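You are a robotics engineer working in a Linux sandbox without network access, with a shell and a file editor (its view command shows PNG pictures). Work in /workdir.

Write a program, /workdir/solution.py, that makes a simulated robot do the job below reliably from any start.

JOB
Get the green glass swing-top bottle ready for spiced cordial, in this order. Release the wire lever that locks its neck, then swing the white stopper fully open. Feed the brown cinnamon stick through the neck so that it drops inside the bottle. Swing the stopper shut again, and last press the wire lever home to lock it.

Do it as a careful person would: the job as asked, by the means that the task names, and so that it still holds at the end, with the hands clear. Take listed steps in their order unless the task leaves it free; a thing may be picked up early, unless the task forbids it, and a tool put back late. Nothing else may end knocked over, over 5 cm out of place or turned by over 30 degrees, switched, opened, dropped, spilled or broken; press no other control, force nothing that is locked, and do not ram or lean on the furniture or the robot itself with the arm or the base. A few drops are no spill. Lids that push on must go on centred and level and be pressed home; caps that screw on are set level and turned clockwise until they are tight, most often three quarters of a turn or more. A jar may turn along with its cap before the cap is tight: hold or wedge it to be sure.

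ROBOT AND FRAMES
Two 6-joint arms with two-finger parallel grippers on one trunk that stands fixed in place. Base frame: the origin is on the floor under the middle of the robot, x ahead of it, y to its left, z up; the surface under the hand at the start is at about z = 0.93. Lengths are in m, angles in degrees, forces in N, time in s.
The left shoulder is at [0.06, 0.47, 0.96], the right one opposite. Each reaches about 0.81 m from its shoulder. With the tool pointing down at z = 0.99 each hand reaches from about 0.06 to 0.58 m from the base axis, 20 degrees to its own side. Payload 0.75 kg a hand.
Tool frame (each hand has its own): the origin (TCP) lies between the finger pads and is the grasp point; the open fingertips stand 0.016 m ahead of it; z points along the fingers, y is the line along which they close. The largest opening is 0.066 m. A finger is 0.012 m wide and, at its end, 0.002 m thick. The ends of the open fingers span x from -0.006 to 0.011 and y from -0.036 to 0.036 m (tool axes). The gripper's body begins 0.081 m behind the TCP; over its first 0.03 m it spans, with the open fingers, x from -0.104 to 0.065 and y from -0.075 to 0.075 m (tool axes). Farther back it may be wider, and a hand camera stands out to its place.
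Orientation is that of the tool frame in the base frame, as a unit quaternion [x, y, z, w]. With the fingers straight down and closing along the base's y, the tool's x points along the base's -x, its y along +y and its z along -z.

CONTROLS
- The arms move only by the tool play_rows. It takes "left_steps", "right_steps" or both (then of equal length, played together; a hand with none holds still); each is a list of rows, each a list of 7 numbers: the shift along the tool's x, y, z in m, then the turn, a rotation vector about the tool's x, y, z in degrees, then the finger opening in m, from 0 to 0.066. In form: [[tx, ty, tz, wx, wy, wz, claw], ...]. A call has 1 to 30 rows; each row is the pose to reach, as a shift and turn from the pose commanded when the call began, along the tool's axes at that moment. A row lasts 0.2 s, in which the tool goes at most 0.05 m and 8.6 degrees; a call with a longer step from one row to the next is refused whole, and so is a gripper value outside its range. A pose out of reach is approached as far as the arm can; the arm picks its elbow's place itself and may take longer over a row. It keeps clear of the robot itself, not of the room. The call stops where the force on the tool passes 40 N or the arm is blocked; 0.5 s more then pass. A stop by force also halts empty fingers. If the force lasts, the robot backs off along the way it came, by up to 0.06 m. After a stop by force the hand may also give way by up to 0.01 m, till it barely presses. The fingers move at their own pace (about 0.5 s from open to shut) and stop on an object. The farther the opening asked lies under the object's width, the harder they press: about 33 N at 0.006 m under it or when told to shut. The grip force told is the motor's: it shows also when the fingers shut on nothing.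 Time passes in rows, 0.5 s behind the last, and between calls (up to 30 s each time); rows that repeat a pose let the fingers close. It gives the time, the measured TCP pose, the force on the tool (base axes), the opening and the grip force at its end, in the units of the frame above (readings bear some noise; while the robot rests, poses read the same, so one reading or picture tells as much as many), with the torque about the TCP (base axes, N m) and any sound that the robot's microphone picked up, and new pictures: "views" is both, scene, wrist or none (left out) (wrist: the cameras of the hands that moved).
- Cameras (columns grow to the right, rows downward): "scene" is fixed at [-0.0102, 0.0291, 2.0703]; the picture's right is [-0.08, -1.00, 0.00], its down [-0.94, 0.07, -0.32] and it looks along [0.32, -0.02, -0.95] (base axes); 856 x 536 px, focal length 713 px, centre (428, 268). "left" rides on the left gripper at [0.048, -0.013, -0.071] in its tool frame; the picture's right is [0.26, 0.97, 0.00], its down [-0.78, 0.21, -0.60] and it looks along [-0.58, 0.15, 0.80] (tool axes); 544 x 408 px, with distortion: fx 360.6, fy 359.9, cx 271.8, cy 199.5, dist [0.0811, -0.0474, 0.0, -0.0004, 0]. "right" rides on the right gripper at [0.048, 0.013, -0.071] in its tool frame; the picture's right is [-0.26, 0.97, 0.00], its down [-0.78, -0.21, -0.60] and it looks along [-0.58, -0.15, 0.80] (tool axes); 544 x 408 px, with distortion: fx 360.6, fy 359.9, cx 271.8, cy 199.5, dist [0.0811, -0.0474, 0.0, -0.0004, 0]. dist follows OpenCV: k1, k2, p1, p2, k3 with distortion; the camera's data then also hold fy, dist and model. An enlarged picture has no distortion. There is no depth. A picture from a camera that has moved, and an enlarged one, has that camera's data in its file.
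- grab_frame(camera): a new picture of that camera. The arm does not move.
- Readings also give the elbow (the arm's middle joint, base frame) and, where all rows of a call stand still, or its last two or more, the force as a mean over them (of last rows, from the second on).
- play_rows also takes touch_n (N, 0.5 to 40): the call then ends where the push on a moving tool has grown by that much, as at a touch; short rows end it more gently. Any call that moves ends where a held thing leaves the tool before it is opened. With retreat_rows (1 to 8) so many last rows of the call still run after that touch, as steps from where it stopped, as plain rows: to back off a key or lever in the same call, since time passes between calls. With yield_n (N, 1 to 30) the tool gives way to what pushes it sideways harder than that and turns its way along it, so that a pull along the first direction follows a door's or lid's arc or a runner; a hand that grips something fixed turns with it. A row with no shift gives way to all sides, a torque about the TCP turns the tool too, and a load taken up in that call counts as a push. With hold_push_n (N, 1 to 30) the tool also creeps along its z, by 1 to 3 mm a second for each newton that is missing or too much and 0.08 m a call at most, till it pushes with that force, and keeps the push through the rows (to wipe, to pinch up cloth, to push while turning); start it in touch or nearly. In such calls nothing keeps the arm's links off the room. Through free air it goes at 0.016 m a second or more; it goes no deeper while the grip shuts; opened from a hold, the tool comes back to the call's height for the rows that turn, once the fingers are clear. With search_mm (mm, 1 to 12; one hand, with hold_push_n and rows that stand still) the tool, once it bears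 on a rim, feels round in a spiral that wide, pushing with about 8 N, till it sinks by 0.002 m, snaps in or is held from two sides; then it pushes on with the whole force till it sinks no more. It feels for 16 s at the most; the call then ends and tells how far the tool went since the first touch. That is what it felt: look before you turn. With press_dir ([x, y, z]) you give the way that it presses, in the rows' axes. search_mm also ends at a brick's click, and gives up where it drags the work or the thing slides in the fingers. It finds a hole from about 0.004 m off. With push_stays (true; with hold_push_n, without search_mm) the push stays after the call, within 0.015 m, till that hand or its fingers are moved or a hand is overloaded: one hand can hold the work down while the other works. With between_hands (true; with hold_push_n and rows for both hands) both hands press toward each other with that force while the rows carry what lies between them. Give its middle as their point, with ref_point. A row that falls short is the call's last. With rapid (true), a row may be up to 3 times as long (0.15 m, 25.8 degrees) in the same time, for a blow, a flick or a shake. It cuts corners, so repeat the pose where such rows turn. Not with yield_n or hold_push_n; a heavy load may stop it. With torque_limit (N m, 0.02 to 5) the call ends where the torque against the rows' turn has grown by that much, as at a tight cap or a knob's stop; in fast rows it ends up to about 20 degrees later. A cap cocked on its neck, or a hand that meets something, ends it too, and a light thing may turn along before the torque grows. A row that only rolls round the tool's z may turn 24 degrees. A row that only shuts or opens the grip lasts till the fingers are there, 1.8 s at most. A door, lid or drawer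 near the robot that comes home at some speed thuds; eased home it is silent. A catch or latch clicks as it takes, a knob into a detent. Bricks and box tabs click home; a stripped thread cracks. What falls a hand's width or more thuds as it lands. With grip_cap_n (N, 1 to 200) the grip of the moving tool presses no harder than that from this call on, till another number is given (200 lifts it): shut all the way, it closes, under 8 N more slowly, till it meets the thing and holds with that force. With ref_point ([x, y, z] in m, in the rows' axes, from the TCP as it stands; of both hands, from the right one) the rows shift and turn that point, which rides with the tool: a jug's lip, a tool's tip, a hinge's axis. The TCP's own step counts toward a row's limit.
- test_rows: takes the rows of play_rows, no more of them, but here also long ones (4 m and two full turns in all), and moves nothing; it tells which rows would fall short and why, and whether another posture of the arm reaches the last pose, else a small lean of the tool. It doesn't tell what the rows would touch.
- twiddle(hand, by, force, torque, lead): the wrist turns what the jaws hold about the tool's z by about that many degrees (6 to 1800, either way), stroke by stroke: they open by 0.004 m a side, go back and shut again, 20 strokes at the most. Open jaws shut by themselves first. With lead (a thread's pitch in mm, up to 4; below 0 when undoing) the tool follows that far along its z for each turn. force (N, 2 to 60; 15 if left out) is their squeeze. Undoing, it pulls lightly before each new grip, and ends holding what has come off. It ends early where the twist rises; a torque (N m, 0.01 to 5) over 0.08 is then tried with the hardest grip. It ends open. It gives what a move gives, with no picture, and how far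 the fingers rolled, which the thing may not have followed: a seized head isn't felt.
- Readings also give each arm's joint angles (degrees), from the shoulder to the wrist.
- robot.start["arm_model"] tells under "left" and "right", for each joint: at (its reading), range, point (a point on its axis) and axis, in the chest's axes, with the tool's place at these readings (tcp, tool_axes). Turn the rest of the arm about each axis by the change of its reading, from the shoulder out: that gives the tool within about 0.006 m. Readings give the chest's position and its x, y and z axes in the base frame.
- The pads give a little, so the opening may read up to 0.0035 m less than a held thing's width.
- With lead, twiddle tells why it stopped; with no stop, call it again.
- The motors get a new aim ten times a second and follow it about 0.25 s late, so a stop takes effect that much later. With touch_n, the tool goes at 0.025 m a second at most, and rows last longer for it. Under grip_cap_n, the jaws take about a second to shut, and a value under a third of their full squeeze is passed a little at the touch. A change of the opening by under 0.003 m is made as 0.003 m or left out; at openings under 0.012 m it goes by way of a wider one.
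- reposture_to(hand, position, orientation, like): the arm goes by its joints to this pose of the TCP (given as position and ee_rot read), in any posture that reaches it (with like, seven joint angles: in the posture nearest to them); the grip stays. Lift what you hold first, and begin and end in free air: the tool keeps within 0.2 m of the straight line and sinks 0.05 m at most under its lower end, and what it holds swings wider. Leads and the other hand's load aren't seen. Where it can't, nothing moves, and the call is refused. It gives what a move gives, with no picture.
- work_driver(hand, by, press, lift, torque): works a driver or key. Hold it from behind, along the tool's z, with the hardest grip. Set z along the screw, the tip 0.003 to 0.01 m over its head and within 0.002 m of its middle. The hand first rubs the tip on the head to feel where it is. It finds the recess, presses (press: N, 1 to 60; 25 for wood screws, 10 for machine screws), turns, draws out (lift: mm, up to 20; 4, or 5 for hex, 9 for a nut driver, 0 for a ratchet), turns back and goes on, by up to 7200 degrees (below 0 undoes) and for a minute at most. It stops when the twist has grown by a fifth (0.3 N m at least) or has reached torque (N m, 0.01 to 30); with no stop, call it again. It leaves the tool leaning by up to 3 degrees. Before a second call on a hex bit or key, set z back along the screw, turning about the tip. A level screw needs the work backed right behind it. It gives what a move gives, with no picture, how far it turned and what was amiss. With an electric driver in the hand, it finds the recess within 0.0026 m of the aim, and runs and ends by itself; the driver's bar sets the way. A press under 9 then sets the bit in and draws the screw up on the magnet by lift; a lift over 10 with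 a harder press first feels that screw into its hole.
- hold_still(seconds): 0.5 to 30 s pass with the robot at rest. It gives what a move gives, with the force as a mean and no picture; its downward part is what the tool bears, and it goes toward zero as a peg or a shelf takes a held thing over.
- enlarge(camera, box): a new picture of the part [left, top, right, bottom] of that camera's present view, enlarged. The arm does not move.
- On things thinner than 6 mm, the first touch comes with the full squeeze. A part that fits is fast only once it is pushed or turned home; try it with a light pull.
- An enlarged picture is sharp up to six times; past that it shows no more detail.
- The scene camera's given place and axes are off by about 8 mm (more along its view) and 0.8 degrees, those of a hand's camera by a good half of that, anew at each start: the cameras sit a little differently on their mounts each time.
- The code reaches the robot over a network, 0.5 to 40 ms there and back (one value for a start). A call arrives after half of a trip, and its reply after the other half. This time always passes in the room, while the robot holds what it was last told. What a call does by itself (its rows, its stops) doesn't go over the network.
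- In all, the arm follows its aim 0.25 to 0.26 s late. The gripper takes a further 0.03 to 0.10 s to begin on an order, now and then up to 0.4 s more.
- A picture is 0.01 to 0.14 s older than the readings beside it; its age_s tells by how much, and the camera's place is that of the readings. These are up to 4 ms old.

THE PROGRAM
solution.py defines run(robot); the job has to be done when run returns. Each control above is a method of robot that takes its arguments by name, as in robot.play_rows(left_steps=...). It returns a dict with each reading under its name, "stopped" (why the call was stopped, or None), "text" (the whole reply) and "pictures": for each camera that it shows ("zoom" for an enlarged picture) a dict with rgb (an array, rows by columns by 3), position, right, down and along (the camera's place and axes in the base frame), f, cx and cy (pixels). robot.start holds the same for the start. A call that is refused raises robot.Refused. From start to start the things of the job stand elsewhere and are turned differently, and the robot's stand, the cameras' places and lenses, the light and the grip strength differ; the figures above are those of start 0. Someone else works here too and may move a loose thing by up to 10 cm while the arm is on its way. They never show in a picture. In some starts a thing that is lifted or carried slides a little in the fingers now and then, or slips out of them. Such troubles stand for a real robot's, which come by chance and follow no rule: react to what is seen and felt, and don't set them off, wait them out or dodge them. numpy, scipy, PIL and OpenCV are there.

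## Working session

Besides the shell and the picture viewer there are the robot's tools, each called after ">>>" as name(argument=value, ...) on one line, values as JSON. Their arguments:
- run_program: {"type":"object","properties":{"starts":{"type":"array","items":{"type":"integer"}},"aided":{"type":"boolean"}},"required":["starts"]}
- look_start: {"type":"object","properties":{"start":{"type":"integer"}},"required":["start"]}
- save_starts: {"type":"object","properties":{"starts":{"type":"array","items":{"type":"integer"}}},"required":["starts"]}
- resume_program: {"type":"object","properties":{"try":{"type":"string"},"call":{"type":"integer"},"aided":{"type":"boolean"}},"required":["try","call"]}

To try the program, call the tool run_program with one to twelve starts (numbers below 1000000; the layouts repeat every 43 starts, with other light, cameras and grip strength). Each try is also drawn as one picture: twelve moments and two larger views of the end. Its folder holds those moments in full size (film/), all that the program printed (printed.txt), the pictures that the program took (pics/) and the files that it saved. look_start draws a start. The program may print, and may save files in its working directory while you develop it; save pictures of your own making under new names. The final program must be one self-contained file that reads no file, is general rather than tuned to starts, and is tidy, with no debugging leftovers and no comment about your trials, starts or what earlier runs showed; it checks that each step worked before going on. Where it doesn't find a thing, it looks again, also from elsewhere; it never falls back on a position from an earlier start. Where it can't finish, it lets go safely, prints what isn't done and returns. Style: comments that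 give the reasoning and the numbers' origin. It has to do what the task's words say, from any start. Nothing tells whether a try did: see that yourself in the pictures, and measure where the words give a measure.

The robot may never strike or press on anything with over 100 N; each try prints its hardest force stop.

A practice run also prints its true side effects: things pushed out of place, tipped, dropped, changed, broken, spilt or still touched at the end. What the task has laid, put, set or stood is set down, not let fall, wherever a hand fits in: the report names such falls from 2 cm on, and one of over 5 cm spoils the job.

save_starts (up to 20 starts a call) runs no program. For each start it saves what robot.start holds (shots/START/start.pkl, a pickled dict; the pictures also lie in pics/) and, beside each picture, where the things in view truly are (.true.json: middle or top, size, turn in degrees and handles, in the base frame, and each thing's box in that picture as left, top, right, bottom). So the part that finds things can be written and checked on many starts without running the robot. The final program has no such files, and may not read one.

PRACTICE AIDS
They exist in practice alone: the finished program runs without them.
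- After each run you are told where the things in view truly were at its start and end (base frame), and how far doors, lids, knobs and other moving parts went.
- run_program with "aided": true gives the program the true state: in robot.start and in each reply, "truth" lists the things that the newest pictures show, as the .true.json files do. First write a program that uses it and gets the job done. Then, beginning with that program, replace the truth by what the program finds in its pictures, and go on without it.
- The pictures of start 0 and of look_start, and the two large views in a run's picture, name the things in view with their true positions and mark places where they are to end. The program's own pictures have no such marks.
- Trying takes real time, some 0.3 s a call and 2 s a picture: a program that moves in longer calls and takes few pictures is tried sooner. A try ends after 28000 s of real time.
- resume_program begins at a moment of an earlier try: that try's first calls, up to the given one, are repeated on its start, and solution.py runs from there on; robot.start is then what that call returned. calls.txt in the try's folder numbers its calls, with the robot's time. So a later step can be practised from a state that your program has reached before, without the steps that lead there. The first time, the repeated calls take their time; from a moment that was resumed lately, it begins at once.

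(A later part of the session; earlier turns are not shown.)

```bash
cd /workdir && cat src/4_arm.py src/5_poses.py
```

```text
# ---------------------------------------------------------------- arms

# Degrees by which each joint, shoulder to wrist, trails its command through friction and hangs
# below it through weight (measured by reversing each joint). SAG is only the first guess.
FRICTION = np.array([0.1, 0.75, 0.0, 0.33, 0.12, 0.15, 0.1])
SAG = np.array([0.0, 0.5, 0.0, 0.1, 0.0, -0.2, 0.0])
# Upper arm and forearm span 0.606 m. Near that, joint friction reads as over 40 N and stops a call.
EASY_REACH, FULL_REACH = 0.56, 0.59
WRIST_DOWN, WRIST_UP = 1, -1


def between(pose, other, step, swing):
    """Evenly spaced poses after pose up to other, at most step (m) and swing (degrees) apart."""
    (p0, R0), (p1, R1) = pose, other
    spin = Rotation.from_matrix(R0.T @ R1).as_rotvec(degrees=True)
    count = int(np.ceil(max(np.linalg.norm(p1 - p0) / step, np.linalg.norm(spin) / swing, 1e-6)))
    return [(p0 + (p1 - p0) * t, R0 @ turn(spin, t)) for t in np.arange(1, count + 1) / count]


class Arm:
    """One arm's kinematics, and moves that make up for its soft joints. A pose is (position, axes)."""

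    def __init__(self, robot, name):
        self.robot, self.name = robot, name
        self.inward = 1 if name == "right" else -1
        model, chest = robot.start["arm_model"][name], np.array(robot.start["chest position"])
        self.at, self.limits = np.array(model["at"]), np.array(model["range"])
        self.pivots, self.spindles = chest + model["point"], np.array(model["axis"])
        self.tcp = chest + model["tcp"]
        self.tcp_axes = Rotation.from_matrix(np.transpose(model["tool_axes"])).as_matrix()
        self.shoulder, elbow, wrist = self.pivots[[1, 3, 5]]
        self.upper, self.fore, self.tool_length = elbow - self.shoulder, wrist - elbow, np.linalg.norm(self.tcp - wrist)
        self.sag, self.way, self.sounds = SAG, np.zeros(7), []
        self.read(robot.start)
        self.home = self.goal = self.q
        self.aim, self.aim_gap = (self.p, self.R), FULL_GAP

    def read(self, reply):
        self.p = np.array(reply[self.name + "_position"])
        self.R = Rotation.from_quat(reply[self.name + "_ee_rot"]).as_matrix()
        self.gap = reply[self.name + "_finger_gap"]
        # The joints are told to 0.1 degrees only; the pose pins them down more finely.
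        self.q = self.solve((self.p, self.R), np.array(reply[self.name + "_joint angles"]))
        self.sounds.append(str(reply.get("heard", "")))

    def stretch(self, pose):
        """From the shoulder to the wrist."""
        return pose[0] - pose[1][:, 2] * self.tool_length - self.shoulder

    def posture(self, pose, bend, reach=EASY_REACH):
        """Elbow-up joint angles for a pose with the wrist bent that way, or None if it is not well in reach."""
        a, b, wrist = np.linalg.norm(self.upper), np.linalg.norm(self.fore), self.stretch(pose)
        d = np.linalg.norm(wrist)
        if not 0.15 < d < reach:
            return None
        upper = rise(wrist) + np.degrees(np.arccos((a * a + d * d - b * b) / (2 * a * d)))
        fore = rise(wrist) - np.degrees(np.arccos((b * b + d * d - a * a) / (2 * b * d)))
        hand = (turn(UP, heading(wrist)) @ turn([0, -1, 0], fore)).T @ pose[1] @ turn([0, -1, 0], 90)
        twist, roll = np.degrees([np.arctan2(bend * hand[1, 0], -bend * hand[2, 0]),
                                  np.arctan2(bend * hand[0, 1], bend * hand[0, 2])])
        upper_at, fore_at = (np.degrees(np.arctan2(v[2], v[0])) for v in (self.upper, self.fore))
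        q = np.array([self.inward * heading(wrist), self.at[1] + upper_at - upper, 0.0,
                      self.at[3] + upper - fore - upper_at + fore_at, self.inward * twist,
                      bend * np.degrees(np.arccos(np.clip(hand[0, 0], -1, 1))), self.inward * roll])
        return q if self.allows(q, 8.0 if reach == EASY_REACH else 1.0) else None

    def allows(self, q, margin):
        """Whether every joint keeps that far from its stops (the third one is fixed)."""
        return bool(np.delete((q > self.limits[:, 0] + margin) & (q < self.limits[:, 1] - margin), 2).all())

    def chain(self, q):
        """The tool's pose at these joint angles, and its Jacobian (m and degrees, per degree)."""
        R, shift, pivots, spindles = np.eye(3), np.zeros(3), [], []
        for pivot, spindle, change in zip(self.pivots, self.spindles, q - self.at):
            pivots.append(R @ pivot + shift)
            spindles.append(R @ spindle)
            R = R @ turn(spindle, change)
            shift = pivots[-1] - R @ pivot
        p = R @ self.tcp + shift
        return (p, R @ self.tcp_axes), np.vstack([np.radians(np.cross(spindles, p - pivots)).T, np.transpose(spindles)])

    def pose_at(self, q):
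        return self.chain(q)[0]

    def solve(self, pose, q):
        """The joint angles for a pose that lie next to q, by Newton steps (3 mm count as a degree)."""
        weight = np.repeat([300.0, 1.0], 3)
        for _ in range(12):
            (p, R), jacobian = self.chain(q)
            miss = np.r_[pose[0] - p, Rotation.from_matrix(pose[1] @ R.T).as_rotvec(degrees=True)]
            step = np.linalg.lstsq(jacobian * weight[:, None], miss * weight, rcond=1e-3)[0]
            q = q + step * min(1.0, 20.0 / (np.abs(step).max() + 1e-9))
            if np.abs(step).max() < 0.01:
                break
        return q

    def play(self, poses, gap, **options):
        """Command these poses, in rows and calls no longer than the robot takes."""
        poses = [pose for a, b in zip([self.aim] + poses, poses) for pose in between(a, b, 0.045, 8.0)]
        for first in range(0, len(poses), 30):
            (p0, R0), part = self.aim, poses[first:first + 30]
            rows = [[*R0.T @ (p - p0), *Rotation.from_matrix(R0.T @ R).as_rotvec(degrees=True), gap] for p, R in part]
            reply = self.robot.play_rows(**{self.name + "_steps": np.array(rows).tolist()}, **options)
            self.read(reply)
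            self.aim, self.aim_gap = part[-1], gap
            if reply["stopped"]:
                self.aim, self.goal = self.pose_at(self.q - self.sag + self.way * FRICTION), self.q
                raise Trouble(f"the {self.name} arm was stopped: {reply['stopped']}")

    def follow(self, waypoints, step=0.025, swing=5.0, gap=None, free=True):
        """Go through these poses, each joint commanded ahead by its friction and above its sag.

        A free move starts where the arm is and learns the sag from where it ends. A move in
        contact goes on from the last goal, so that its push builds up, and learns nothing."""
        q = turning_point = self.q if free else self.goal
        way, commands = self.way, []
        for a, b in zip([self.pose_at(q)] + waypoints, waypoints):
            for pose in between(a, b, step, swing):
                q = self.solve(pose, q)
                if np.linalg.norm(self.stretch(pose)) > FULL_REACH + 0.01 or not self.allows(q, 0.5):
                    raise Trouble(f"the {self.name} arm cannot reach that far")
                moved = np.abs(q - turning_point) > 0.05
                way, turning_point = np.where(moved, np.sign(q - turning_point), way), np.where(moved, q, turning_point)
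                commands.append(self.pose_at(q - self.sag + way * FRICTION))
        self.goal, self.way = q, way
        self.play(commands + commands[-1:], self.aim_gap if gap is None else gap)
        if free:
            self.sag = self.sag + 0.8 * np.clip(self.q - self.goal, -1, 1)

    def move(self, pose, **options):
        self.follow([pose], **options)

    def settle(self, pose, within=1.2 * MM, **options):
        """Move, then correct until the readings are on the pose."""
        for _ in range(4):
            self.move(pose, **options)
            if np.linalg.norm(pose[0] - self.p) < within:
                break

    def shift(self, by, **options):
        self.move((self.p + by, self.pose_at(self.goal)[1]), **options)

    def lower(self, limit):
        """Go down by that much at most; gives whether the tool stalled on something, which it then presses.

        Friction swamps the force reading, but the joints tell: they lag up to 6 mm by themselves
        and about 5 mm more for each 3 N."""
        p, R = self.pose_at(self.goal)
        for depth in np.r_[np.arange(10 * MM, limit, 5 * MM), limit]:
            before = self.p[2]
            self.move((p - UP * depth, R), step=4 * MM, free=False)
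            if self.p[2] - (p[2] - depth) > 8 * MM and before - self.p[2] < 2 * MM:
                return True
        return False

    def land(self, limit):
        if not self.lower(limit):
            raise Trouble("the counter was not felt")

    def rest(self):
        """Command the arm to where it is: under a command that leads, the joints would slowly creep."""
        self.goal, self.way = self.q, np.zeros(7)
        self.play([self.pose_at(self.q - self.sag)] * 2, self.aim_gap)

    def set_gap(self, gap, **options):
        self.play([self.aim] * 3, gap, **options)

    def glide(self, q, arch=0.0):
        """Go by the joints, 3.5 degrees a row at the arm and 7 at the wrist, higher by arch in the middle."""
        count = int(np.max(np.abs(q - self.q) / np.repeat([3.5, 7.0], [4, 3]))) + 1
        way = [(t, *self.pose_at(self.q + (q - self.q) * t)) for t in np.arange(1, count + 1) / count]
        self.follow([(p + UP * arch * np.sin(np.pi * t), R) for t, p, R in way], step=0.04, swing=8.0)

    def tucked(self, bend):
        """A posture drawn back over the counter's edge, clear of the wall cupboard and the things below it."""
        wrist = self.shoulder + level(20 * self.inward) * 0.25 + UP * 0.29
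        R = tool_axes(20 * self.inward, 90) if bend == WRIST_DOWN else tool_axes(60 * self.inward, 0)
        return self.posture((wrist + R[:, 2] * self.tool_length, R), bend)

    def tuck(self, bend):
        self.glide(self.tucked(np.sign(self.q[5])))
        if self.q[5] * bend < 0:
            self.turn_wrist_over(bend)

    def turn_wrist_over(self, bend):
        """Rows cannot take the wrist through straight, so the arm goes from tuck to tuck by its joints."""
        self.goal, self.sag, self.aim = self.tucked(bend), SAG, self.pose_at(self.tucked(bend) - SAG)
        reply = self.robot.reposture_to(hand=self.name, position=self.aim[0].tolist(), like=self.goal.tolist(),
                                        orientation=Rotation.from_matrix(self.aim[1]).as_quat().tolist())
        self.read(reply)
        if reply["stopped"] or self.q[5] * bend < 0:
            raise Trouble(f"the {self.name} wrist did not turn over")

    def travel(self, pose, bend):
        q = self.posture(pose, bend, FULL_REACH)
        if q is None:
            raise Trouble(f"the {self.name} arm cannot reach that far")
        self.tuck(bend)
        self.glide(q)
        self.settle(pose, 3 * MM)

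    def go_home(self):
        if np.abs(self.q - self.home).max() > 5:
            self.tuck(WRIST_DOWN)
            self.glide(self.home)


class Hand(Arm):
    """An arm with its camera.

    The readings are off by some millimetres and degrees, differently for each arm and posture. So each
    hand keeps its own idea of where the bottle is, and of how its tool droops from the reading."""

    def __init__(self, robot, name):
        super().__init__(robot, name)
        self.droop, self.bottle = np.eye(3), None
        self.lens, self.mount = robot.start["pictures"][name], nominal_mount(self.inward)
        self.calibrated = False
        self.calibrate(self.lens)

    @property
    def axes(self):
        return self.droop @ self.R

    def point(self, on):
        return self.p + np.asarray(on) @ self.axes.T

    def pose_for(self, point, R, on=TIP):
        """The reading at which the tool's point `on` is at point, with the tool's true axes R."""
        return point - R @ on, self.droop.T @ R

    def calibrate(self, pic):
        mount, share = fit_mount(pic, self.inward)
        if share > 0.7:
            self.mount, self.calibrated = mount, True

    def grab(self):
        return self.robot.grab_frame(camera=self.name)["pictures"][self.name]

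    def view_of(self, pic):
        view = View(pic, self.point(self.mount[0]), self.axes @ self.mount[1])
        for side in (-1, 1):
            view.hide(self.point((FINGER_BODY + [0, self.gap / 2, 0]) * [1, side, 1]))
        return view

    def look(self, point, half):
        return self.view_of(enlarge(self.robot, self.name, self.view_of(self.lens), point, half))

    def tuck(self, bend):
        super().tuck(bend)
        if not self.calibrated and self.gap > FULL_GAP - MM:
            self.calibrate(self.grab())

    def turn_wrist_over(self, bend):
        super().turn_wrist_over(bend)
        self.droop = np.eye(3)


# ---------------------------------------------------------------- where the hands go

# The body (68 mm) is wider than the jaws, so the bottle is held by its shoulder, below the lever.
HOLD_DEPTH, HOLD_POINT, HOLD_GAP = 65 * MM, np.array([2.8, 0.0, 4.0]) * MM, 53 * MM
# Headings of the fingers, counted from the lever's side. The two hands come from opposite sides: the
# stopper is taken along its hinge; the lever and the mouth from a little more in front, clear of the glass.
HOLD_SIDE, STOPPER_SIDE, FEED_SIDE, LEVER_SIDE = -45.0, 90.0, 115.0, 125.0
# The lever is worked with one corner of the lower finger, jaws open so that the camera sees past them.
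FINGER_CORNER = np.array([-2.2, 33.0, 16.0]) * MM
# Its way (x, z in the bottle's axes): in between the glass and the lever's bar, then up just inside the
# bar's arc, and on a little past the open stop to make up for the arm's softness.
LEVER_LIFT = np.array([[22.8, -47], [23.5, -41], [26, -36], [28, -28], [29, -18], [29, 2]]) * MM
# The stick is pinched this far from the end that goes in first, so that the camera sees the mouth as it enters.
PINCH, STICK_OUT = np.array([2.8, 0.0, 13.0]) * MM, 25 * MM
# A hand's camera looks across the fingers; drawn back, the hand keeps its aim in view by shifting so much along x.
SIGHT_SLOPE = 0.4
# Where both arms reach the bottle best, if the counter's edge and the stick allow it.
BEST_PLACE = np.array([0.40, 0.02, MOUTH_Z])
# What is set down keeps this far from the edge: its own half, and what the camera and the arm may be off.
EDGE_MARGIN = 0.065
# A way to get at the stick; led is the stick (or where one would lie between the fingers) with its leading end ahead.
Pick = collections.namedtuple("Pick", "cost led tilt lean how")


def stand_places(edge):
    """The places to choose from for the bottle, best first."""
    nearest = max(edge + EDGE_MARGIN, BEST_PLACE[0] - 0.02)
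    places = [np.array([x, y, MOUTH_Z]) for x in np.arange(nearest, 0.53, 0.02) for y in np.arange(-0.08, 0.17, 0.02)]
    return sorted(places, key=lambda place: flat_distance(place, BEST_PLACE))


def hold_pose(hand, origin, azimuth, back=0.0):
    """Level fingers round the bottle's shoulder, or drawn back and a little up from there."""
    R = tool_axes(azimuth, 0)
    return hand.pose_for(origin - UP * (HOLD_DEPTH - 0.2 * back) - R[:, 2] * back, R, HOLD_POINT)


def hold_range(hand, origin):
    """The least and greatest heading in which the hand can hold a bottle there, keeping to its own side."""
    for reach in (EASY_REACH, FULL_REACH - 0.005):
        headings = [a for a in np.arange(-20.0, 101.0, 2.5) * hand.inward
                    if all(hand.posture(hold_pose(hand, origin, a, back), WRIST_UP, reach) is not None for back in (0, 0.07))]
        if headings:
            return np.array([min(headings), max(headings)])
    return None


def hold_standoff(hand, origin):
    """From where to come at a bottle: straight from the shoulder if it can be, and from far enough
    to clear it even if it has been moved by 10 cm."""
    straight = heading(origin - hand.shoulder)
    for back, swivel in itertools.product((0.16, 0.12, 0.08), (0, 10, 20, 30, 40)):
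        pose = hold_pose(hand, origin, straight - swivel * hand.inward, back)
        q = hand.posture(pose, WRIST_UP, FULL_REACH)
        if q is not None and q[5] < -10:
            return pose
    raise Trouble("the bottle is out of reach")


def standoff(hand, pose, back):
    """Where to look from, so far back from pose(bottle, back); farther round the bottle if that is out of reach."""
    for swivel in (0, -10, 10, -20, 20, -30):
        p, R = pose(hand.bottle.moved(spin=turn(UP, swivel)), back)
        # Within 2 cm of the aim there is no room for the shift.
        p = p + R[:, 0] * SIGHT_SLOPE * (back - 0.02)
        if hand.posture((p, R), WRIST_UP, FULL_REACH - 0.01) is not None:
            return p, R
    raise Trouble("the bottle's neck is out of reach")


def lever_pose(hand, bottle, x, z, back=0.0):
    R = bottle.axes @ tool_axes(LEVER_SIDE, 0, -90)
    return hand.pose_for(bottle.at([x, -2 * MM, z]) - R[:, 2] * back, R, FINGER_CORNER)


def press_pose(hand, bottle, angle, down=0.0, back=0.0):
    """The finger's underside on the lever's bar: its corner 5 mm inside it, its top face 8 mm above."""
    x, _, z = swung(LEVER_WIRE[2], LEVER_HINGE, angle)
    return lever_pose(hand, bottle, x - 5 * MM, z + 8 * MM - down, back)


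def stopper_pose(hand, bottle, angle, back=0.0):
    """The fingertips on the cap's front and back, between the legs of its bail and 6 mm past its middle."""
    R = bottle.axes @ turn(HINGE_AXIS, angle) @ tool_axes(STOPPER_SIDE, 0)
    return hand.pose_for(bottle.at(swung([0, 6 * MM - back, 8 * MM], STOPPER_HINGE, angle)), R)


def pick_pose(hand, stick, tilt, lean, up=0.0):
    """The fingertips on the counter astride the stick, the camera on the side of its leading end.

    The hand tilts along the stick and leans across it; raised, it also draws back to keep it in view."""
    ahead = level(stick.facing)
    R = turn(ahead, lean) @ tool_axes(stick.facing + 180, 90 + tilt)
    spot, away = stick.origin + ahead * (STICK_HALF[0] - STICK_OUT) - UP * STICK_HALF[2], R @ [SIGHT_SLOPE, 0, -1]
    return hand.pose_for(spot + away * up / away[2], R)


def as_picked(tilt):
    """The stick in the tool's axes, as pick_pose means to get it."""
    axes = tool_axes(180, 90 + tilt).T
    return HeldStick(PINCH - axes[:, 0] * (STICK_HALF[0] - STICK_OUT), axes)


def stick_out(held):
    return float((held.origin - PINCH) @ held.axes[:, 0] + STICK_HALF[0])


def feed_pose(hand, bottle, held, side, height, back=0.0, aside=0.0):
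    """The held stick upright on the neck's axis with the pinch at that height, or back and aside from there."""
    R = tool_axes(side, 0)
    R = bottle.axes @ onto(R @ held.axes[:, 0], -UP) @ R
    pinch = held.at([STICK_HALF[0] - stick_out(held), 0, 0])
    return hand.pose_for(bottle.at(UP * height) - R[:, 2] * back - R[:, 1] * aside, R, pinch)


def feed_side(hand, bottle, held):
    """The side from which the hand gets over the mouth without its wrist going straight; None if none."""
    for side in np.arange(FEED_SIDE, 80, -10):
        postures = [hand.posture(feed_pose(hand, bottle, held, side, 0.035, back), WRIST_DOWN, reach)
                    for back, reach in ((0.0, FULL_REACH - 0.01), (0.16, EASY_REACH))]
        if all(q is not None and q[5] > 20 for q in postures):
            return side
    return None


def work_facing(left, right, place):
    """How to turn a bottle at that place for the work; None if the arms can't do it all there.

    Turned too far one way, the lever is out of reach; the other way, the wrist cannot roll the stopper open.
    The right hand is midway with its fingers some 42 degrees inward at the lever. The bottle may end 8 off."""
    for inward in (42, 38, 34, 30):
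        facing = heading(place - right.shoulder) + inward - LEVER_SIDE
        less, more = (Bottle(place, turn(UP, facing + error)) for error in (-8, 8))
        poses = [press_pose(right, more, 70), stopper_pose(right, less, 0), stopper_pose(right, less, 135)]
        if (all(right.posture(pose, WRIST_UP, EASY_REACH + 0.015) is not None for pose in poses)
                and left.posture(hold_pose(left, place, facing + HOLD_SIDE), WRIST_UP) is not None):
            return facing
    return None


# The fingers and the gripper's body as boxes in the tool's axes, from the robot's description.
HAND_BOXES = np.array([[[-0.03, -0.05, -0.08], [0.03, 0.05, 0.016]], [[-0.104, -0.075, -0.24], [0.065, 0.075, -0.08]]])


def clearance(right, pose, bottle):
    """How far the right hand and forearm at pose keep from the bottle and the left hand that holds it."""
    # Balls: up the bottle, round its lever and open stopper, and along the left hand.
    back = -level(bottle.facing + HOLD_SIDE)
    centres = [bottle.origin - UP * z for z in (0.0, 0.06, 0.12, 0.18)]
    centres += [bottle.origin - UP * HOLD_DEPTH + back * d for d in (0.05, 0.12, 0.2)]
    radii = np.array([0.05, 0.045, 0.04, 0.04, 0.06, 0.095, 0.09])
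    local = ((centres - pose[0]) @ pose[1])[:, None]
    to_hand = np.linalg.norm(local - np.clip(local, HAND_BOXES[:, 0], HAND_BOXES[:, 1]), axis=-1).min(1) - radii
    # The arm swings in from the right, so the bottle has to be to the left of it or beyond its wrist.
    wrist = right.stretch(pose)
    beyond, beside, _ = (bottle.origin - right.shoulder - wrist) @ turn(UP, heading(wrist))
    return min(to_hand.min(), max(beyond, beside) - 0.1)


def reaches_down(right, led, tilt, lean, reach):
    """The posture for that pick, if the arm has room to come down to it and keeps its wrist bent."""
    q, above = (right.posture(pick_pose(right, led, tilt, lean, up), WRIST_DOWN, most)
                for up, most in ((0.0, reach), (0.07, FULL_REACH)))
    return q if q is not None and above is not None and q[5] > 20 else None


def pick_choices(right, stick):
    """The ways to take the stick for feeding, best first. Leaning more, the upper finger would miss it."""
    choices = []
    for led in (stick, stick.moved(spin=turn(UP, 180))):
        for tilt, lean in itertools.product(range(-12, 19, 6), range(-12, 13, 6)):
            q = reaches_down(right, led, tilt, lean, EASY_REACH)
            if q is not None:
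                # Upright is best; the wrist should also end up near the roll in which it will feed (-100).
                choices.append(Pick((tilt / 12) ** 2 + (lean / 9) ** 2 + ((q[6] + 60) / 150) ** 2, led, tilt, lean, "lift"))
    return sorted(choices, key=lambda pick: pick.cost)


def fetch_choices(right, stick):
    """The ways to draw a far stick nearer, best first: pinched, or raked by open fingers set down behind it.

    Tilted by more than 45 degrees, the camera would meet the counter."""
    choices = []
    for spin in (0, 90, 180, 270):
        led, how = stick.moved(spin=turn(UP, spin)), "rake" if spin % 180 else "drag"
        if how == "rake":
            led = led.moved(-led.axes[:, 0] * (STICK_HALF[0] - STICK_OUT + 0.025))
        if abs(wrap(led.facing - heading(right.shoulder - stick.origin))) < 55:
            for tilt, lean in itertools.product(range(-45, 1, 5), (0,) if how == "rake" else (-12, 0, 12)):
                for strain, reach in enumerate((EASY_REACH, EASY_REACH + 0.015, FULL_REACH)):
                    if reaches_down(right, led, tilt, lean, reach) is not None:
                        choices.append(Pick(4 * strain + (tilt / 25) ** 2 + (lean / 9) ** 2, led, tilt, lean, how))
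    return sorted(choices, key=lambda pick: pick.cost)


def stick_choices(right, stick):
    return pick_choices(right, stick) or fetch_choices(right, stick)


def best_pick(right, choices, bottle, margin):
    """The first choice that keeps clear of the bottle and from which the stick can be fed."""
    for pick in choices:
        if (all(clearance(right, pick_pose(right, *pick[1:4], up), bottle) > margin for up in (0.0, 0.07))
                and (pick.how != "lift" or feed_side(right, bottle, as_picked(pick.tilt)) is not None)):
            return pick
    return None


def work_stand(left, right, stick, places):
    """Where and how the bottle should stand for the work, leaving room to pick up the stick."""
    choices = stick_choices(right, stick)
    for margin in (0.05, 0.03):
        least, stand = np.inf, None
        for place in places:
            cost = flat_distance(place, BEST_PLACE) / 0.04
            facing = work_facing(left, right, place) if cost < least else None
            if facing is not None:
                bottle = Bottle(place, turn(UP, facing))
                pick = best_pick(right, choices, bottle, margin)
                if pick is not None and cost + pick.cost < least:
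                    least, stand = cost + pick.cost, bottle
        if stand is not None:
            return stand
    raise Trouble("the stick lies where the right hand cannot get at it")
```

```bash
cd /workdir && cat src/6_job.py
```

```text
# ---------------------------------------------------------------- the job

# True fits score 0.4 to 0.7; a wrong place scores under 0.25 as a bottle, wood grain up to 0.45 as a stick.
BOTTLE_FIT, FOUND_FIT, STICK_FIT, HELD_FIT = 0.3, 0.35, 0.5, 0.4
# Enough to clear the counter in spite of the arm's errors, and too little to topple if it slips.
LIFT = 18 * MM
# The jaws' full squeeze carries the bottle; about a third of it does for the cap and the brittle stick.
FULL_GRIP, LIGHT_GRIP = 200, 14
STICK_GAP = 5 * MM, 13 * MM
# The stick is let go once it is this far into the mouth.
FED_DEPTH = 8 * MM
# Guesses for a stopper that may be anywhere in its swing; a fit finds it from 13 degrees off.
STOPPER_SWING = np.linspace(0, STOPPER_OPEN, 6)
ATTEMPTS = 6


class Job:
    def __init__(self, robot):
        self.robot = robot
        self.left, self.right = Hand(robot, "left"), Hand(robot, "right")
        self.scene = View(robot.start["pictures"]["scene"])
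        self.edge = counter_edge(self.scene)
        self.bottle = self.stick = None     # as last seen by any camera
        self.stood = None                   # the bottle where it was first taken hold of
        self.holder = None                  # the hand whose jaws are shut on the bottle
        self.lifted = False                 # whether it has the bottle off the counter
        self.held = None                    # the stick in the right tool's axes, while it is held
        self.picked = None                  # the right arm's joint angles as it took the stick

    # ------------------------------------------------------------ finding things

    def scene_overview(self):
        """A picture of the counter, and a way to enlarge parts of it."""
        return (View(self.robot.grab_frame(camera="scene")["pictures"]["scene"]),
                lambda point, half: View(enlarge(self.robot, "scene", self.scene, point, half)))

    def overviews(self, bend):
        """The scene camera's overview; then, as the wall cupboard may hide things from it, those of the free hands.

        They look out from their home postures, which pass above the bottle, with the wrist at that bend."""
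        yield self.scene_overview()
        for hand in (self.right, self.left):
            if hand is not self.holder:
                self.withdraw(hand)
                for waist in (45, 15):
                    hand.glide(np.r_[waist, hand.home[1:5], bend, hand.home[6]])
                    yield hand.view_of(hand.grab()), hand.look
                hand.glide(hand.home)

    def find_bottle(self):
        last = self.bottle or Bottle(BEST_PLACE, np.eye(3))
        unlocked = last.lever > 5
        # Open, the bottle shows no white cap; then, or if no white spot is it, the counter is searched patch by patch.
        patches = sorted((np.array([x, y, MOUTH_Z]) for x in (0.38, 0.52, 0.66) for y in (-0.12, 0.02, 0.16)),
                         key=lambda place: flat_distance(place, last.origin))
        for view, zoom in self.overviews(80):
            spots = bottle_candidates(view) if last.stopper < 30 else []
            searches = [(spot, last.stopper, [0.025]) for spot in spots]
            searches += [(patch, last.stopper, [0.1, 0.025]) for patch in patches]
            if self.bottle:
                # Most likely it stands where it stood, though an unlocked stopper may have been nudged.
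                stoppers = [last.stopper, *STOPPER_SWING] if unlocked else [last.stopper]
                searches = [(last.origin, stopper, [0.05, 0.025]) for stopper in stoppers] + searches
            for place, stopper, reaches in searches:
                if not view.shows(view.project(place[None]))[0]:
                    continue
                for reach in reaches:
                    guess, swings = Bottle(place, last.axes, (last.lever, stopper)), (1.0, 10.0 if unlocked else 1.0)
                    bottle = fit_bottle(zoom(place, 0.035 + reach), guess, reach, 1.5, swings, any_facing=True)
                    place = bottle.origin
                if bottle.score > FOUND_FIT and abs(place[2] - MOUTH_Z) < 0.045:
                    angles = last.lever, np.clip(bottle.stopper, 0, STOPPER_OPEN * unlocked)
                    self.bottle = Bottle(np.r_[place[:2], MOUTH_Z], turn(UP, bottle.facing), angles)
                    return
        raise Trouble("the bottle was not found")

    def stick_in(self, view, zoom):
        """The stick lying on the counter in this picture, or None."""
        for guess in stick_candidates(view):
            close = zoom(guess.origin, 0.06)
            stick = fit_stick(close, guess, 0.012)
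            if stick.score > STICK_FIT and not (self.bottle and flat_distance(stick.origin, self.bottle.origin) < 0.03):
                return Stick(close.on_plane(stick.origin, guess.origin, UP), turn(UP, stick.facing))
        return None

    def find_stick(self):
        self.stick = next(filter(None, (self.stick_in(*overview) for overview in self.overviews(105))), None)
        if self.stick is None:
            raise Trouble("the cinnamon stick was not found")

    def sight(self, hand, reach=0.012, doubt=None, any_facing=False):
        """Fit the bottle anew in this hand's camera; doubt names a hinge that may be anywhere in its swing.

        The bottle is upright, so its seeming lean shows how the hand droops."""
        origin, axes, (lever, stopper) = hand.bottle.origin, hand.bottle.axes, self.bottle.angles
        view = hand.look(origin - axes[:, 2] * 18 * MM, 0.05 + 0.5 * reach)
        if self.held and hand is self.right:
            view.hide(hand.point(self.held.at(np.sign(Stick.corners) * STICK_HALF)))
        angles, swings = {None: ([(lever, stopper)], (1.0, 1.0)),
                          "lever": ([(a, stopper) for a in (0, 20, 40, LEVER_OPEN)], (8.0, 1.0)),
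                          "stopper": ([(lever, a) for a in STOPPER_SWING], (3.0, 10.0))}[doubt]
        # Only a first look, after the arm has changed its posture, finds it much more out of true than the last.
        lean = 4.0 if reach > 0.035 else 2.0
        bottle = best_fit([fit_bottle(view, Bottle(origin, axes, a), reach, lean, swings, any_facing) for a in angles], hand.bottle)
        if bottle.score < BOTTLE_FIT or np.linalg.norm(bottle.origin - origin) > reach + 0.012:
            raise Trouble("the bottle was not seen where it should be")
        fix = onto(bottle.axes[:, 2], UP)
        hand.droop, bottle = fix @ hand.droop, bottle.moved(spin=fix, about=hand.p)
        bottle.angles = np.clip(bottle.angles if doubt else self.bottle.angles, 0, (LEVER_OPEN, STOPPER_OPEN))
        self.bottle = hand.bottle = bottle
        return bottle

    def sight_stick(self, guess, reach):
        stick = fit_stick(self.right.look(guess.origin, 0.045 + reach), guess, reach)
        if stick.score < STICK_FIT:
            raise Trouble("the stick was not seen where it should be")
        return stick

    def in_hand(self):
        """The held stick where the right hand reckons it to be."""
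        if not STICK_GAP[0] < self.right.gap < STICK_GAP[1]:
            raise Trouble("the stick is not in the fingers")
        return HeldStick(self.right.point(self.held.origin), self.right.axes @ self.held.axes)

    def sight_held(self):
        """See with the hand's camera whether the stick has swung about the pinch or slid along itself."""
        hand, guess = self.right, self.in_hand()
        view, pinch, across = hand.look(guess.origin, 0.06), hand.point(PINCH), hand.axes[:, 1]
        swings = [guess.moved(spin=turn(across, swing), about=pinch) for swing in range(-48, 49, 12)]
        stick = best_fit([fit_stick(view, swing, 0.02) for swing in swings], guess)
        if stick.score < STICK_FIT:
            raise Trouble("the stick was not seen in the fingers")
        # From here a swing is seen to some 5 degrees only, and a small one is more likely none.
        if stick.axes[:, 0] @ guess.axes[:, 0] < np.cos(np.radians(10)):
            guess = guess.moved(spin=onto(guess.axes[:, 0], stick.axes[:, 0]), about=pinch)
        end = STICK_END if view.shows(view.project(stick.at([STICK_END])))[0] else -STICK_END
        slide = (view.on_plane(stick.at(end), guess.origin, guess.axes[:, 2]) - guess.at(end)) @ guess.axes[:, 0]
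        self.held = HeldStick((guess.at([slide, 0, 0]) - hand.p) @ hand.axes * [1, 0, 1], hand.axes.T @ guess.axes)

    def sight_from_above(self):
        """Over the mouth, the hand's camera has lost sight of it; but the scene camera shows it and the stick.

        That one is unsure of their heights, which the hand knows. Where either is hidden, the reckoning stands."""
        hand, guess = self.right, self.in_hand()
        view = View(enlarge(self.robot, "scene", self.scene, (guess.origin + hand.bottle.origin) / 2, 0.07))
        bottle = fit_bottle(view, hand.bottle, 0.05, 1.5, (1.0, 1.0))
        view.position = view.position + hand.bottle.origin - bottle.origin
        stick = fit_stick(view, guess, 0.015)
        if bottle.score > BOTTLE_FIT and stick.score > HELD_FIT:
            end = guess.at(STICK_END)
            hand.bottle = hand.bottle.moved(end - view.on_plane(stick.at(STICK_END), end, UP))

    def stick_behind_glass(self):
        """Whether the stick's end is paler than its part above the lip: the green glass takes about 0.3 off its redness."""
        stick, depth = self.in_hand(), -self.stick_end()[2]
        view = self.right.look(stick.at(STICK_END - [depth, 0, 0]), 0.03)
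        red = redness(blur(view.rgb, 2))
        inside, bare = (np.median(sample(red, view.project(stick.at(STICK_END - np.outer(from_end, [1, 0, 0])))))
                        for from_end in (np.linspace(1.5 * MM, depth - 4 * MM, 9), depth + np.linspace(2, 8, 9) * MM))
        return bare - inside > 0.15

    def stick_end(self):
        """The held stick's leading end, from the middle of the mouth."""
        return self.in_hand().at(STICK_END) - self.right.bottle.origin

    # ------------------------------------------------------------ moving the bottle

    def carrier(self, place):
        """The left hand moves the bottle, unless only the right one reaches that place."""
        return self.left if hold_range(self.left, place) is not None else self.right

    def come_near(self, hand=None):
        """Have a hand open before the bottle with a fresh sight of it, and the other out of its way."""
        if self.holder is not None and hand in (None, self.holder):
            hand = self.holder
            self.withdraw(self.right)
            self.let_go()
            self.sight(hand)
            return hand
        self.withdraw(self.right)
        self.let_go()
        self.withdraw(self.left)
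        self.find_bottle()
        for idle in (self.right, self.left):
            self.withdraw(idle)
        hand = hand or self.carrier(self.bottle.origin)
        hand.bottle = self.bottle
        hand.travel(hold_standoff(hand, self.bottle.origin), WRIST_UP)
        self.sight(hand, 0.05, any_facing=True)
        return hand

    def take_hold(self, hand, azimuth):
        def distance():
            return flat_distance(hand.point(HOLD_POINT), hand.bottle.origin)

        def step_to(back, toward):
            expected = hand.bottle.origin
            hand.settle(hold_pose(hand, expected, toward, back), MM + 0.03 * back, step=0.01)
            if flat_distance(self.sight(hand, 0.012 + 0.2 * back).origin, expected) > 0.01 + 0.3 * back:
                raise Trouble("the bottle has been moved")

        # In short steps with a look after each: a push of 4 cm rocks a bottle that has
        # been moved meanwhile, but it takes nearly 6 cm at this height to topple it.
        now = heading(hand.axes[:, 2])
        while distance() > 0.09:
            step_to(max(distance() - 0.035, 0.07), now)
        if abs(azimuth - now) > 8:
            # Over a wide swivel the arm's error changes by more than the jaws clear the glass.
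            hand.follow([hold_pose(hand, hand.bottle.origin, toward, 0.07)
                         for toward in np.linspace(now, azimuth, int(abs(azimuth - now) / 5) + 2)], step=0.012, swing=6)
            self.sight(hand, 0.03)
        if distance() > 0.05:
            step_to(0.038, azimuth)
        # The open jaws clear the glass by 6 mm a side; shut off-centre they would tilt the bottle.
        for _ in range(3):
            step_to(0.0, azimuth)
            if np.linalg.norm(hand.point(HOLD_POINT) + UP * HOLD_DEPTH - hand.bottle.origin) < 3 * MM:
                break
        self.holder, self.stood = hand, self.stood or hand.bottle
        hand.set_gap(0.0, grip_cap_n=FULL_GRIP)
        if abs(hand.gap - HOLD_GAP) > 7 * MM:
            self.let_go()
            raise Trouble("the jaws did not shut on the bottle's shoulder")

    def let_go(self):
        if self.holder:
            self.holder.set_gap(FULL_GAP)
            self.holder = None

    def stroke(self, hand, grip, place, spin):
        """Take the bottle at the heading grip, carry it just off the counter to place, turned by spin, and set it down."""
        self.take_hold(hand, grip)
        start = hand.bottle.origin + UP * LIFT
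        way = np.r_[(place - start)[:2], 0.0]
        self.lifted = True
        hand.settle(hold_pose(hand, start, grip), 3 * MM, step=0.005)
        steps = np.linspace(0, 1, int(max(abs(spin) / 4, np.linalg.norm(way) / 0.012)) + 2)[1:]
        hand.follow([hold_pose(hand, start + way * t, grip + spin * t) for t in steps])
        hand.settle(hold_pose(hand, start + way, grip + spin), 3 * MM)
        hand.bottle = hand.bottle.moved(UP * LIFT + way, turn(UP, spin))
        self.set_down()
        self.sight(hand, 0.02)

    def set_down(self):
        hand, before = self.holder, self.holder.p
        hand.land(LIFT + 0.04)
        hand.rest()
        hand.bottle, self.lifted = hand.bottle.moved(hand.p - before), False
        self.let_go()

    def bring(self, hand, goal, turning_place):
        """Stand the bottle as goal stands. What one stroke cannot turn is turned at turning_place first."""
        for _ in range(4):
            origin, spin = hand.bottle.origin, wrap(goal.facing - hand.bottle.facing)
            if flat_distance(origin, goal.origin) < 0.018 and abs(spin) < 7:
                return
            place, (here, there, midway) = goal.origin, (hold_range(hand, p) for p in (origin, goal.origin, turning_place))
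            if here is None or there is None:
                raise Trouble("the bottle is out of reach")
            if not there[0] - here[1] - 4 < spin < there[1] - here[0] + 4:
                # Go the way round that suits two strokes better, and share the turn between them.
                least, most = midway[0] - here[1] + there[0] - midway[1], midway[1] - here[0] + there[1] - midway[0]
                spin = min(spin, spin - 360 * np.sign(spin), key=lambda s: abs(2 * s - least - most))
                spin = np.interp(spin, (least, most), (midway[0] - here[1], midway[1] - here[0]))
                place, there = turning_place, midway
            # Both ends of the stroke keep equally far, in proportion, from the ends of their ranges.
            span = (there[0] - here[1], there[1] - here[0] + 1e-6)
            self.stroke(hand, np.interp(spin, span, here[::-1]), place, np.clip(spin, *span))
        raise Trouble("the bottle did not come to stand as wanted")

    def steady(self, anew=False):
        """Have the left hand hold the bottle, stood where the right one can work on it."""
        if self.holder and not anew:
            return
        left = self.left
        if self.stick is None:
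            self.find_stick()
        stand = work_stand(left, self.right, self.stick, stand_places(self.edge))
        if self.come_near() is self.right:
            self.bring(self.right, stand, stand.origin)
            self.come_near(left)
        self.bring(left, stand, stand.origin)
        self.take_hold(left, left.bottle.facing + HOLD_SIDE)
        left.rest()
        self.right.bottle = left.bottle

    # ------------------------------------------------------------ lever and stopper

    def approach(self, pose, doubt):
        """Bring the right hand to 2 cm from pose(bottle, back), looking at the bottle on the way."""
        hand = self.right
        if hand.q[5] > 0:
            # The two arms' ideas of one place differ by up to 4 cm.
            hand.travel(standoff(hand, pose, 0.11), WRIST_UP)
            self.sight(hand, 0.05, doubt)
        hand.settle(standoff(hand, pose, 0.06), 3 * MM)
        self.sight(hand, 0.025, doubt)
        hand.settle(pose(hand.bottle, 0.022))
        self.sight(hand, 0.015)

    def release_lever(self):
        self.steady()
        hand = self.right
        self.approach(lambda bottle, back: lever_pose(hand, bottle, *LEVER_LIFT[0], back), "lever")
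        bottle = hand.bottle
        hand.settle(lever_pose(hand, bottle, *LEVER_LIFT[0]), step=0.006)
        hand.follow([lever_pose(hand, bottle, *point) for point in LEVER_LIFT[1:]], step=0.003, free=False)
        hand.follow([lever_pose(hand, bottle, *LEVER_LIFT[-2], back) for back in (0.0, 0.035)], step=0.008)
        if self.sight(hand, doubt="lever").lever < LEVER_OPEN - 8:
            raise Trouble("the lever did not come up")

    def swing_stopper(self, target):
        """Pinch the cap and roll it about its hinge, 5 degrees past the stop for the arm's softness."""
        def room(angle):
            # Open, the cap lies close by the neck: one finger has to go in between them.
            return 0.032 if angle > 60 else 0.044

        self.steady()
        hand = self.right
        self.approach(lambda bottle, back: stopper_pose(hand, bottle, self.bottle.stopper, back), "stopper")
        bottle, way = hand.bottle, 1 if target else -1
        if abs(bottle.stopper - target) < 4:
            return
        hand.set_gap(room(bottle.stopper))
        hand.settle(stopper_pose(hand, bottle, bottle.stopper), step=0.006)
        hand.set_gap(0.0, grip_cap_n=LIGHT_GRIP)
        if abs(hand.gap - 0.022) > 0.005:
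            raise Trouble("the fingers did not get the stopper")
        # The last 20 degrees go slowly, to ease it onto its stop.
        angles = np.r_[np.arange(bottle.stopper, target - 20 * way, 5 * way), np.arange(target - 20 * way, target + 6 * way, 2 * way)]
        hand.follow([stopper_pose(hand, bottle, a) for a in angles if (a - bottle.stopper) * way > 0], swing=6, free=False)
        hand.set_gap(room(target))
        hand.move(stopper_pose(hand, bottle, target, 0.035), step=0.008)
        hand.move(standoff(hand, lambda bottle, back: stopper_pose(hand, bottle, target, back), 0.06), gap=FULL_GAP)
        if abs(self.sight(hand, 0.02, "stopper").stopper - target) > 6:
            raise Trouble("the stopper did not go all the way")
        self.bottle.angles[1] = target

    def open_stopper(self):
        self.swing_stopper(STOPPER_OPEN)

    def shut_stopper(self):
        self.swing_stopper(0.0)

    def lock_lever(self):
        self.steady()
        hand, above = self.right, LEVER_OPEN + 14
        self.approach(lambda bottle, back: press_pose(hand, bottle, above, back=back), "lever")
        bottle = hand.bottle
        hand.settle(press_pose(hand, bottle, above), step=0.006)
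        hand.sounds.clear()
        hand.follow([press_pose(hand, bottle, a) for a in np.arange(above - 4, -1, -5)], step=0.003, free=False)
        for down in np.arange(2, 16, 3) * MM:
            clicked = "click" in " ".join(hand.sounds)
            hand.move(press_pose(hand, bottle, 0, down), step=0.002, free=False)
            if clicked:
                break
        # Outward and back, not up: the finger may have slid off the bar and be below it.
        hand.shift(bottle.axes[:, 0] * 0.01 - hand.axes[:, 2] * 0.03, step=0.008)
        hand.move(press_pose(hand, bottle, 15, back=0.04))
        if self.sight(hand, doubt="lever").lever > 5:
            raise Trouble("the lever did not lock")
        self.bottle.angles[0] = 0.0

    # ------------------------------------------------------------ the stick

    def reach_stick(self):
        """Find the stick and set the right hand's fingertips down at it; gives the pick that this was for."""
        hand = self.right
        self.withdraw(hand)
        self.find_stick()
        pick = best_pick(hand, stick_choices(hand, self.stick), self.left.bottle, 0.02)
        if pick is None:
            self.steady(anew=True)
            pick = best_pick(hand, stick_choices(hand, self.stick), self.left.bottle, 0.01)
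        if pick is None:
            raise Trouble("there is no room to pick up the stick")
        _, led, tilt, lean, how = pick
        stick = led if how != "rake" else self.stick
        offset, spin = led.origin - stick.origin, turn(UP, led.facing - stick.facing)
        hand.travel(pick_pose(hand, led, tilt, lean, 0.07), WRIST_DOWN)
        stick = self.sight_stick(stick, 0.04)
        hand.settle(pick_pose(hand, stick.moved(offset, spin), tilt, lean, 0.025), 2 * MM)
        stick = self.sight_stick(stick, 0.012)
        p, R = pick_pose(hand, stick.moved(offset, spin), tilt, lean)
        # Half open, a leaning hand's lower finger meets the counter hardly before the other.
        hand.settle((p + UP * 0.018, R), gap=0.026 if how == "lift" else 0.036)
        hand.land(0.045)
        # The stick lies level, so its seeming slope is a tilt of the hand that the readings miss.
        return pick._replace(tilt=tilt - rise(stick.axes[:, 0]))

    def pick_stick(self):
        """Take the stick; one that lies too far away for that is first drawn nearer over the counter."""
        hand = self.right
        for _ in range(3):
            pick = self.reach_stick()
            if pick.how != "rake":
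                hand.set_gap(0.0, grip_cap_n=LIGHT_GRIP)
            if pick.how == "lift":
                self.held, self.picked = as_picked(pick.tilt), hand.q
                hand.move(self.over_stick(), step=0.01)
                self.in_hand()
                return
            hand.rest()
            way = level(heading(hand.shoulder - hand.p)) * 0.1 - UP * 2 * MM
            way[0] = max(way[0], self.edge + EDGE_MARGIN - self.stick.origin[0])
            hand.shift(way, step=0.008)
            hand.set_gap(0.036)
            hand.shift(UP * 0.04, step=0.01)
        raise Trouble("the stick could not be drawn within reach")

    def over_stick(self):
        """Clear of the counter where the stick was picked, and drawn in a little, as the arm may be at full stretch."""
        p, R = self.right.pose_at(self.picked)
        return p + UP * 0.02 - R[:, 2] * 0.04 + unit(self.right.shoulder - p) * 0.02, R

    def lay_stick(self):
        """Take the stick back to where it lay."""
        hand = self.right
        if flat_distance(hand.p, self.bottle.origin) < 0.06:
            hand.shift(UP * 0.03, step=0.006)
        self.back_off(hand, 0.16)
        hand.glide(hand.solve(self.over_stick(), self.picked), arch=0.04)
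        p, R = hand.pose_at(self.picked)
        hand.settle((p + UP * 0.025, R), 3 * MM)
        hand.land(0.05)
        hand.rest()

    def feed_depth(self):
        """How deep the stick can go in while it is held, if it sits in the fingers well enough for that."""
        pitch = self.held.axes[2, 0]
        # The fingers, thicker farther back, stay 2 mm off the lip; more is needed if they point upward.
        depth = stick_out(self.held) - 10 * MM + 14 * MM * min(pitch, 0)
        if depth < FED_DEPTH + 2 * MM or not -0.3 < pitch < 0.6:
            raise Trouble("the stick sits badly in the fingers")
        return min(depth, 2 * FED_DEPTH)

    def enter_mouth(self, pose, back):
        """Centre the stick's end just over the mouth, or so far back from there, and lower it; gives whether it went in."""
        hand = self.right
        for look in range(4):
            hand.settle(pose(stick_out(self.held) + (6 if look else 12) * MM, back), step=0.004)
            if look < 2:
                self.sight_held()
            self.sight_from_above()
            depth = self.feed_depth()
            # The bore leaves the stick 5 mm a side.
            if look and flat_distance(self.stick_end() + hand.axes[:, 2] * back, 0) < 2.5 * MM:
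                break
        for _ in range(2):
            if hand.lower(self.stick_end()[2] + depth):
                break
            self.sight(hand)
            if self.stick_end()[2] < -FED_DEPTH:
                return flat_distance(self.stick_end(), 0) < 12 * MM and self.stick_behind_glass()
        return False

    def feed_stick(self):
        if self.picked is not None:
            # A go that failed may have nudged the stopper.
            self.open_stopper()
        self.steady()
        self.pick_stick()
        hand = self.right
        side = feed_side(hand, hand.bottle, self.held) or FEED_SIDE - 10

        def pose(height, back=0.0, aside=0.0):
            return feed_pose(hand, hand.bottle, self.held, side, height, back, aside)

        # The hand turns level well away from the bottle, and all the way over the counter. On its way in it
        # keeps the mouth in the strip of its picture that neither the fingers nor the stick hide.
        ways_in = np.array([[-36, 160, 32], [-8, 80, 24], [4, 45, 14]]) * MM
        q = hand.posture(pose(*ways_in[0]), WRIST_DOWN, FULL_REACH)
        if q is None:
            raise Trouble("the stick cannot be brought upright to the mouth")
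        hand.glide(q, arch=0.04)
        for way_in, reach in zip(ways_in, (0.05, 0.02, 0.012)):
            hand.settle(pose(*way_in), 2 * MM)
            self.sight(hand, reach)
        self.sight_held()
        self.feed_depth()
        hand.follow([pose(stick_out(self.held) + 14 * MM, back) for back in (0.045, 0.0)], step=0.012)
        # Should it land on the lip, the aim is most likely off along the fingers. Much farther in lies the bail.
        for back in np.array([0, -5, 5, 0, 10]) * MM:
            if self.enter_mouth(pose, back):
                break
            hand.shift(UP * (14 * MM - self.stick_end()[2]), step=0.005)
        else:
            raise Trouble("the stick did not go into the mouth")
        hand.sounds.clear()
        hand.set_gap(0.02)
        self.held = None
        hand.shift(UP * 0.015 - hand.axes[:, 2] * 0.04, step=0.01)
        landed = "thud" in " ".join(hand.sounds)
        self.withdraw(hand)
        astray = self.stick_in(*self.scene_overview())
        if not landed or astray and flat_distance(astray.origin, self.bottle.origin) > 0.06:
            raise Trouble("the stick did not drop into the bottle")

    # ------------------------------------------------------------ finishing and recovering

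    def back_off(self, hand, distance):
        """Straight back from the bottle, if the hand is nearer to it than that."""
        short = distance - flat_distance(hand.p, self.bottle.origin) if self.bottle else 0.0
        if short > 0:
            hand.shift(UP * 0.01 - hand.axes[:, 2] * short, step=0.012)

    def withdraw(self, hand):
        """Home, out of the scene camera's way."""
        self.back_off(hand, 0.11)
        if hand.aim_gap < FULL_GAP and not (self.held and hand is self.right):
            hand.set_gap(FULL_GAP)
        hand.go_home()

    def put_back(self):
        hand = self.come_near(self.carrier(self.stood.origin))
        self.bring(hand, self.stood, stand_places(self.edge)[0])
        self.withdraw(hand)

    def clear_right(self):
        hand = self.right
        if self.held and STICK_GAP[0] < hand.gap < STICK_GAP[1]:
            self.lay_stick()
        self.held = None
        if hand.gap < 0.03:
            hand.set_gap(0.032)
        if hand.p[2] < COUNTER_Z + 0.05:
            hand.shift(UP * 0.02 - hand.axes[:, 2] * 0.04)
        self.withdraw(hand)

    def release_bottle(self):
        try:
            if self.lifted:
                self.set_down()
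        finally:
            self.lifted = False
            self.let_go()

    def recover(self, thoroughly):
        """Get the right hand clear while the left one still steadies the bottle; then, if need be, that one too."""
        if self.lifted or self.holder is self.right:
            attempt(self.robot, self.release_bottle)
        attempt(self.robot, self.clear_right)
        if thoroughly or self.holder is None:
            attempt(self.robot, self.release_bottle)
            attempt(self.robot, lambda: self.withdraw(self.left))


def attempt(robot, action):
    """Do it; gives what went wrong, or None."""
    try:
        action()
    except (Trouble, robot.Refused) as trouble:
        return str(trouble)
    return None


def run(robot):
    job = Job(robot)
    steps = [("release the wire lever", job.release_lever), ("swing the stopper open", job.open_stopper),
             ("drop the cinnamon stick into the bottle", job.feed_stick), ("swing the stopper shut", job.shut_stopper),
             ("press the wire lever home", job.lock_lever), ("put the bottle back", job.put_back)]
    for number, (name, step) in enumerate(steps):
        for failures in range(ATTEMPTS):
            trouble = attempt(robot, step)
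            if trouble is None:
                break
            print(f"Could not {name}: {trouble}.")
            job.recover(thoroughly=failures % 2 == 1)
        else:
            print("Not done: " + "; ".join(name for name, _ in steps[number:]) + ".")
            return
    print("Done.")
```

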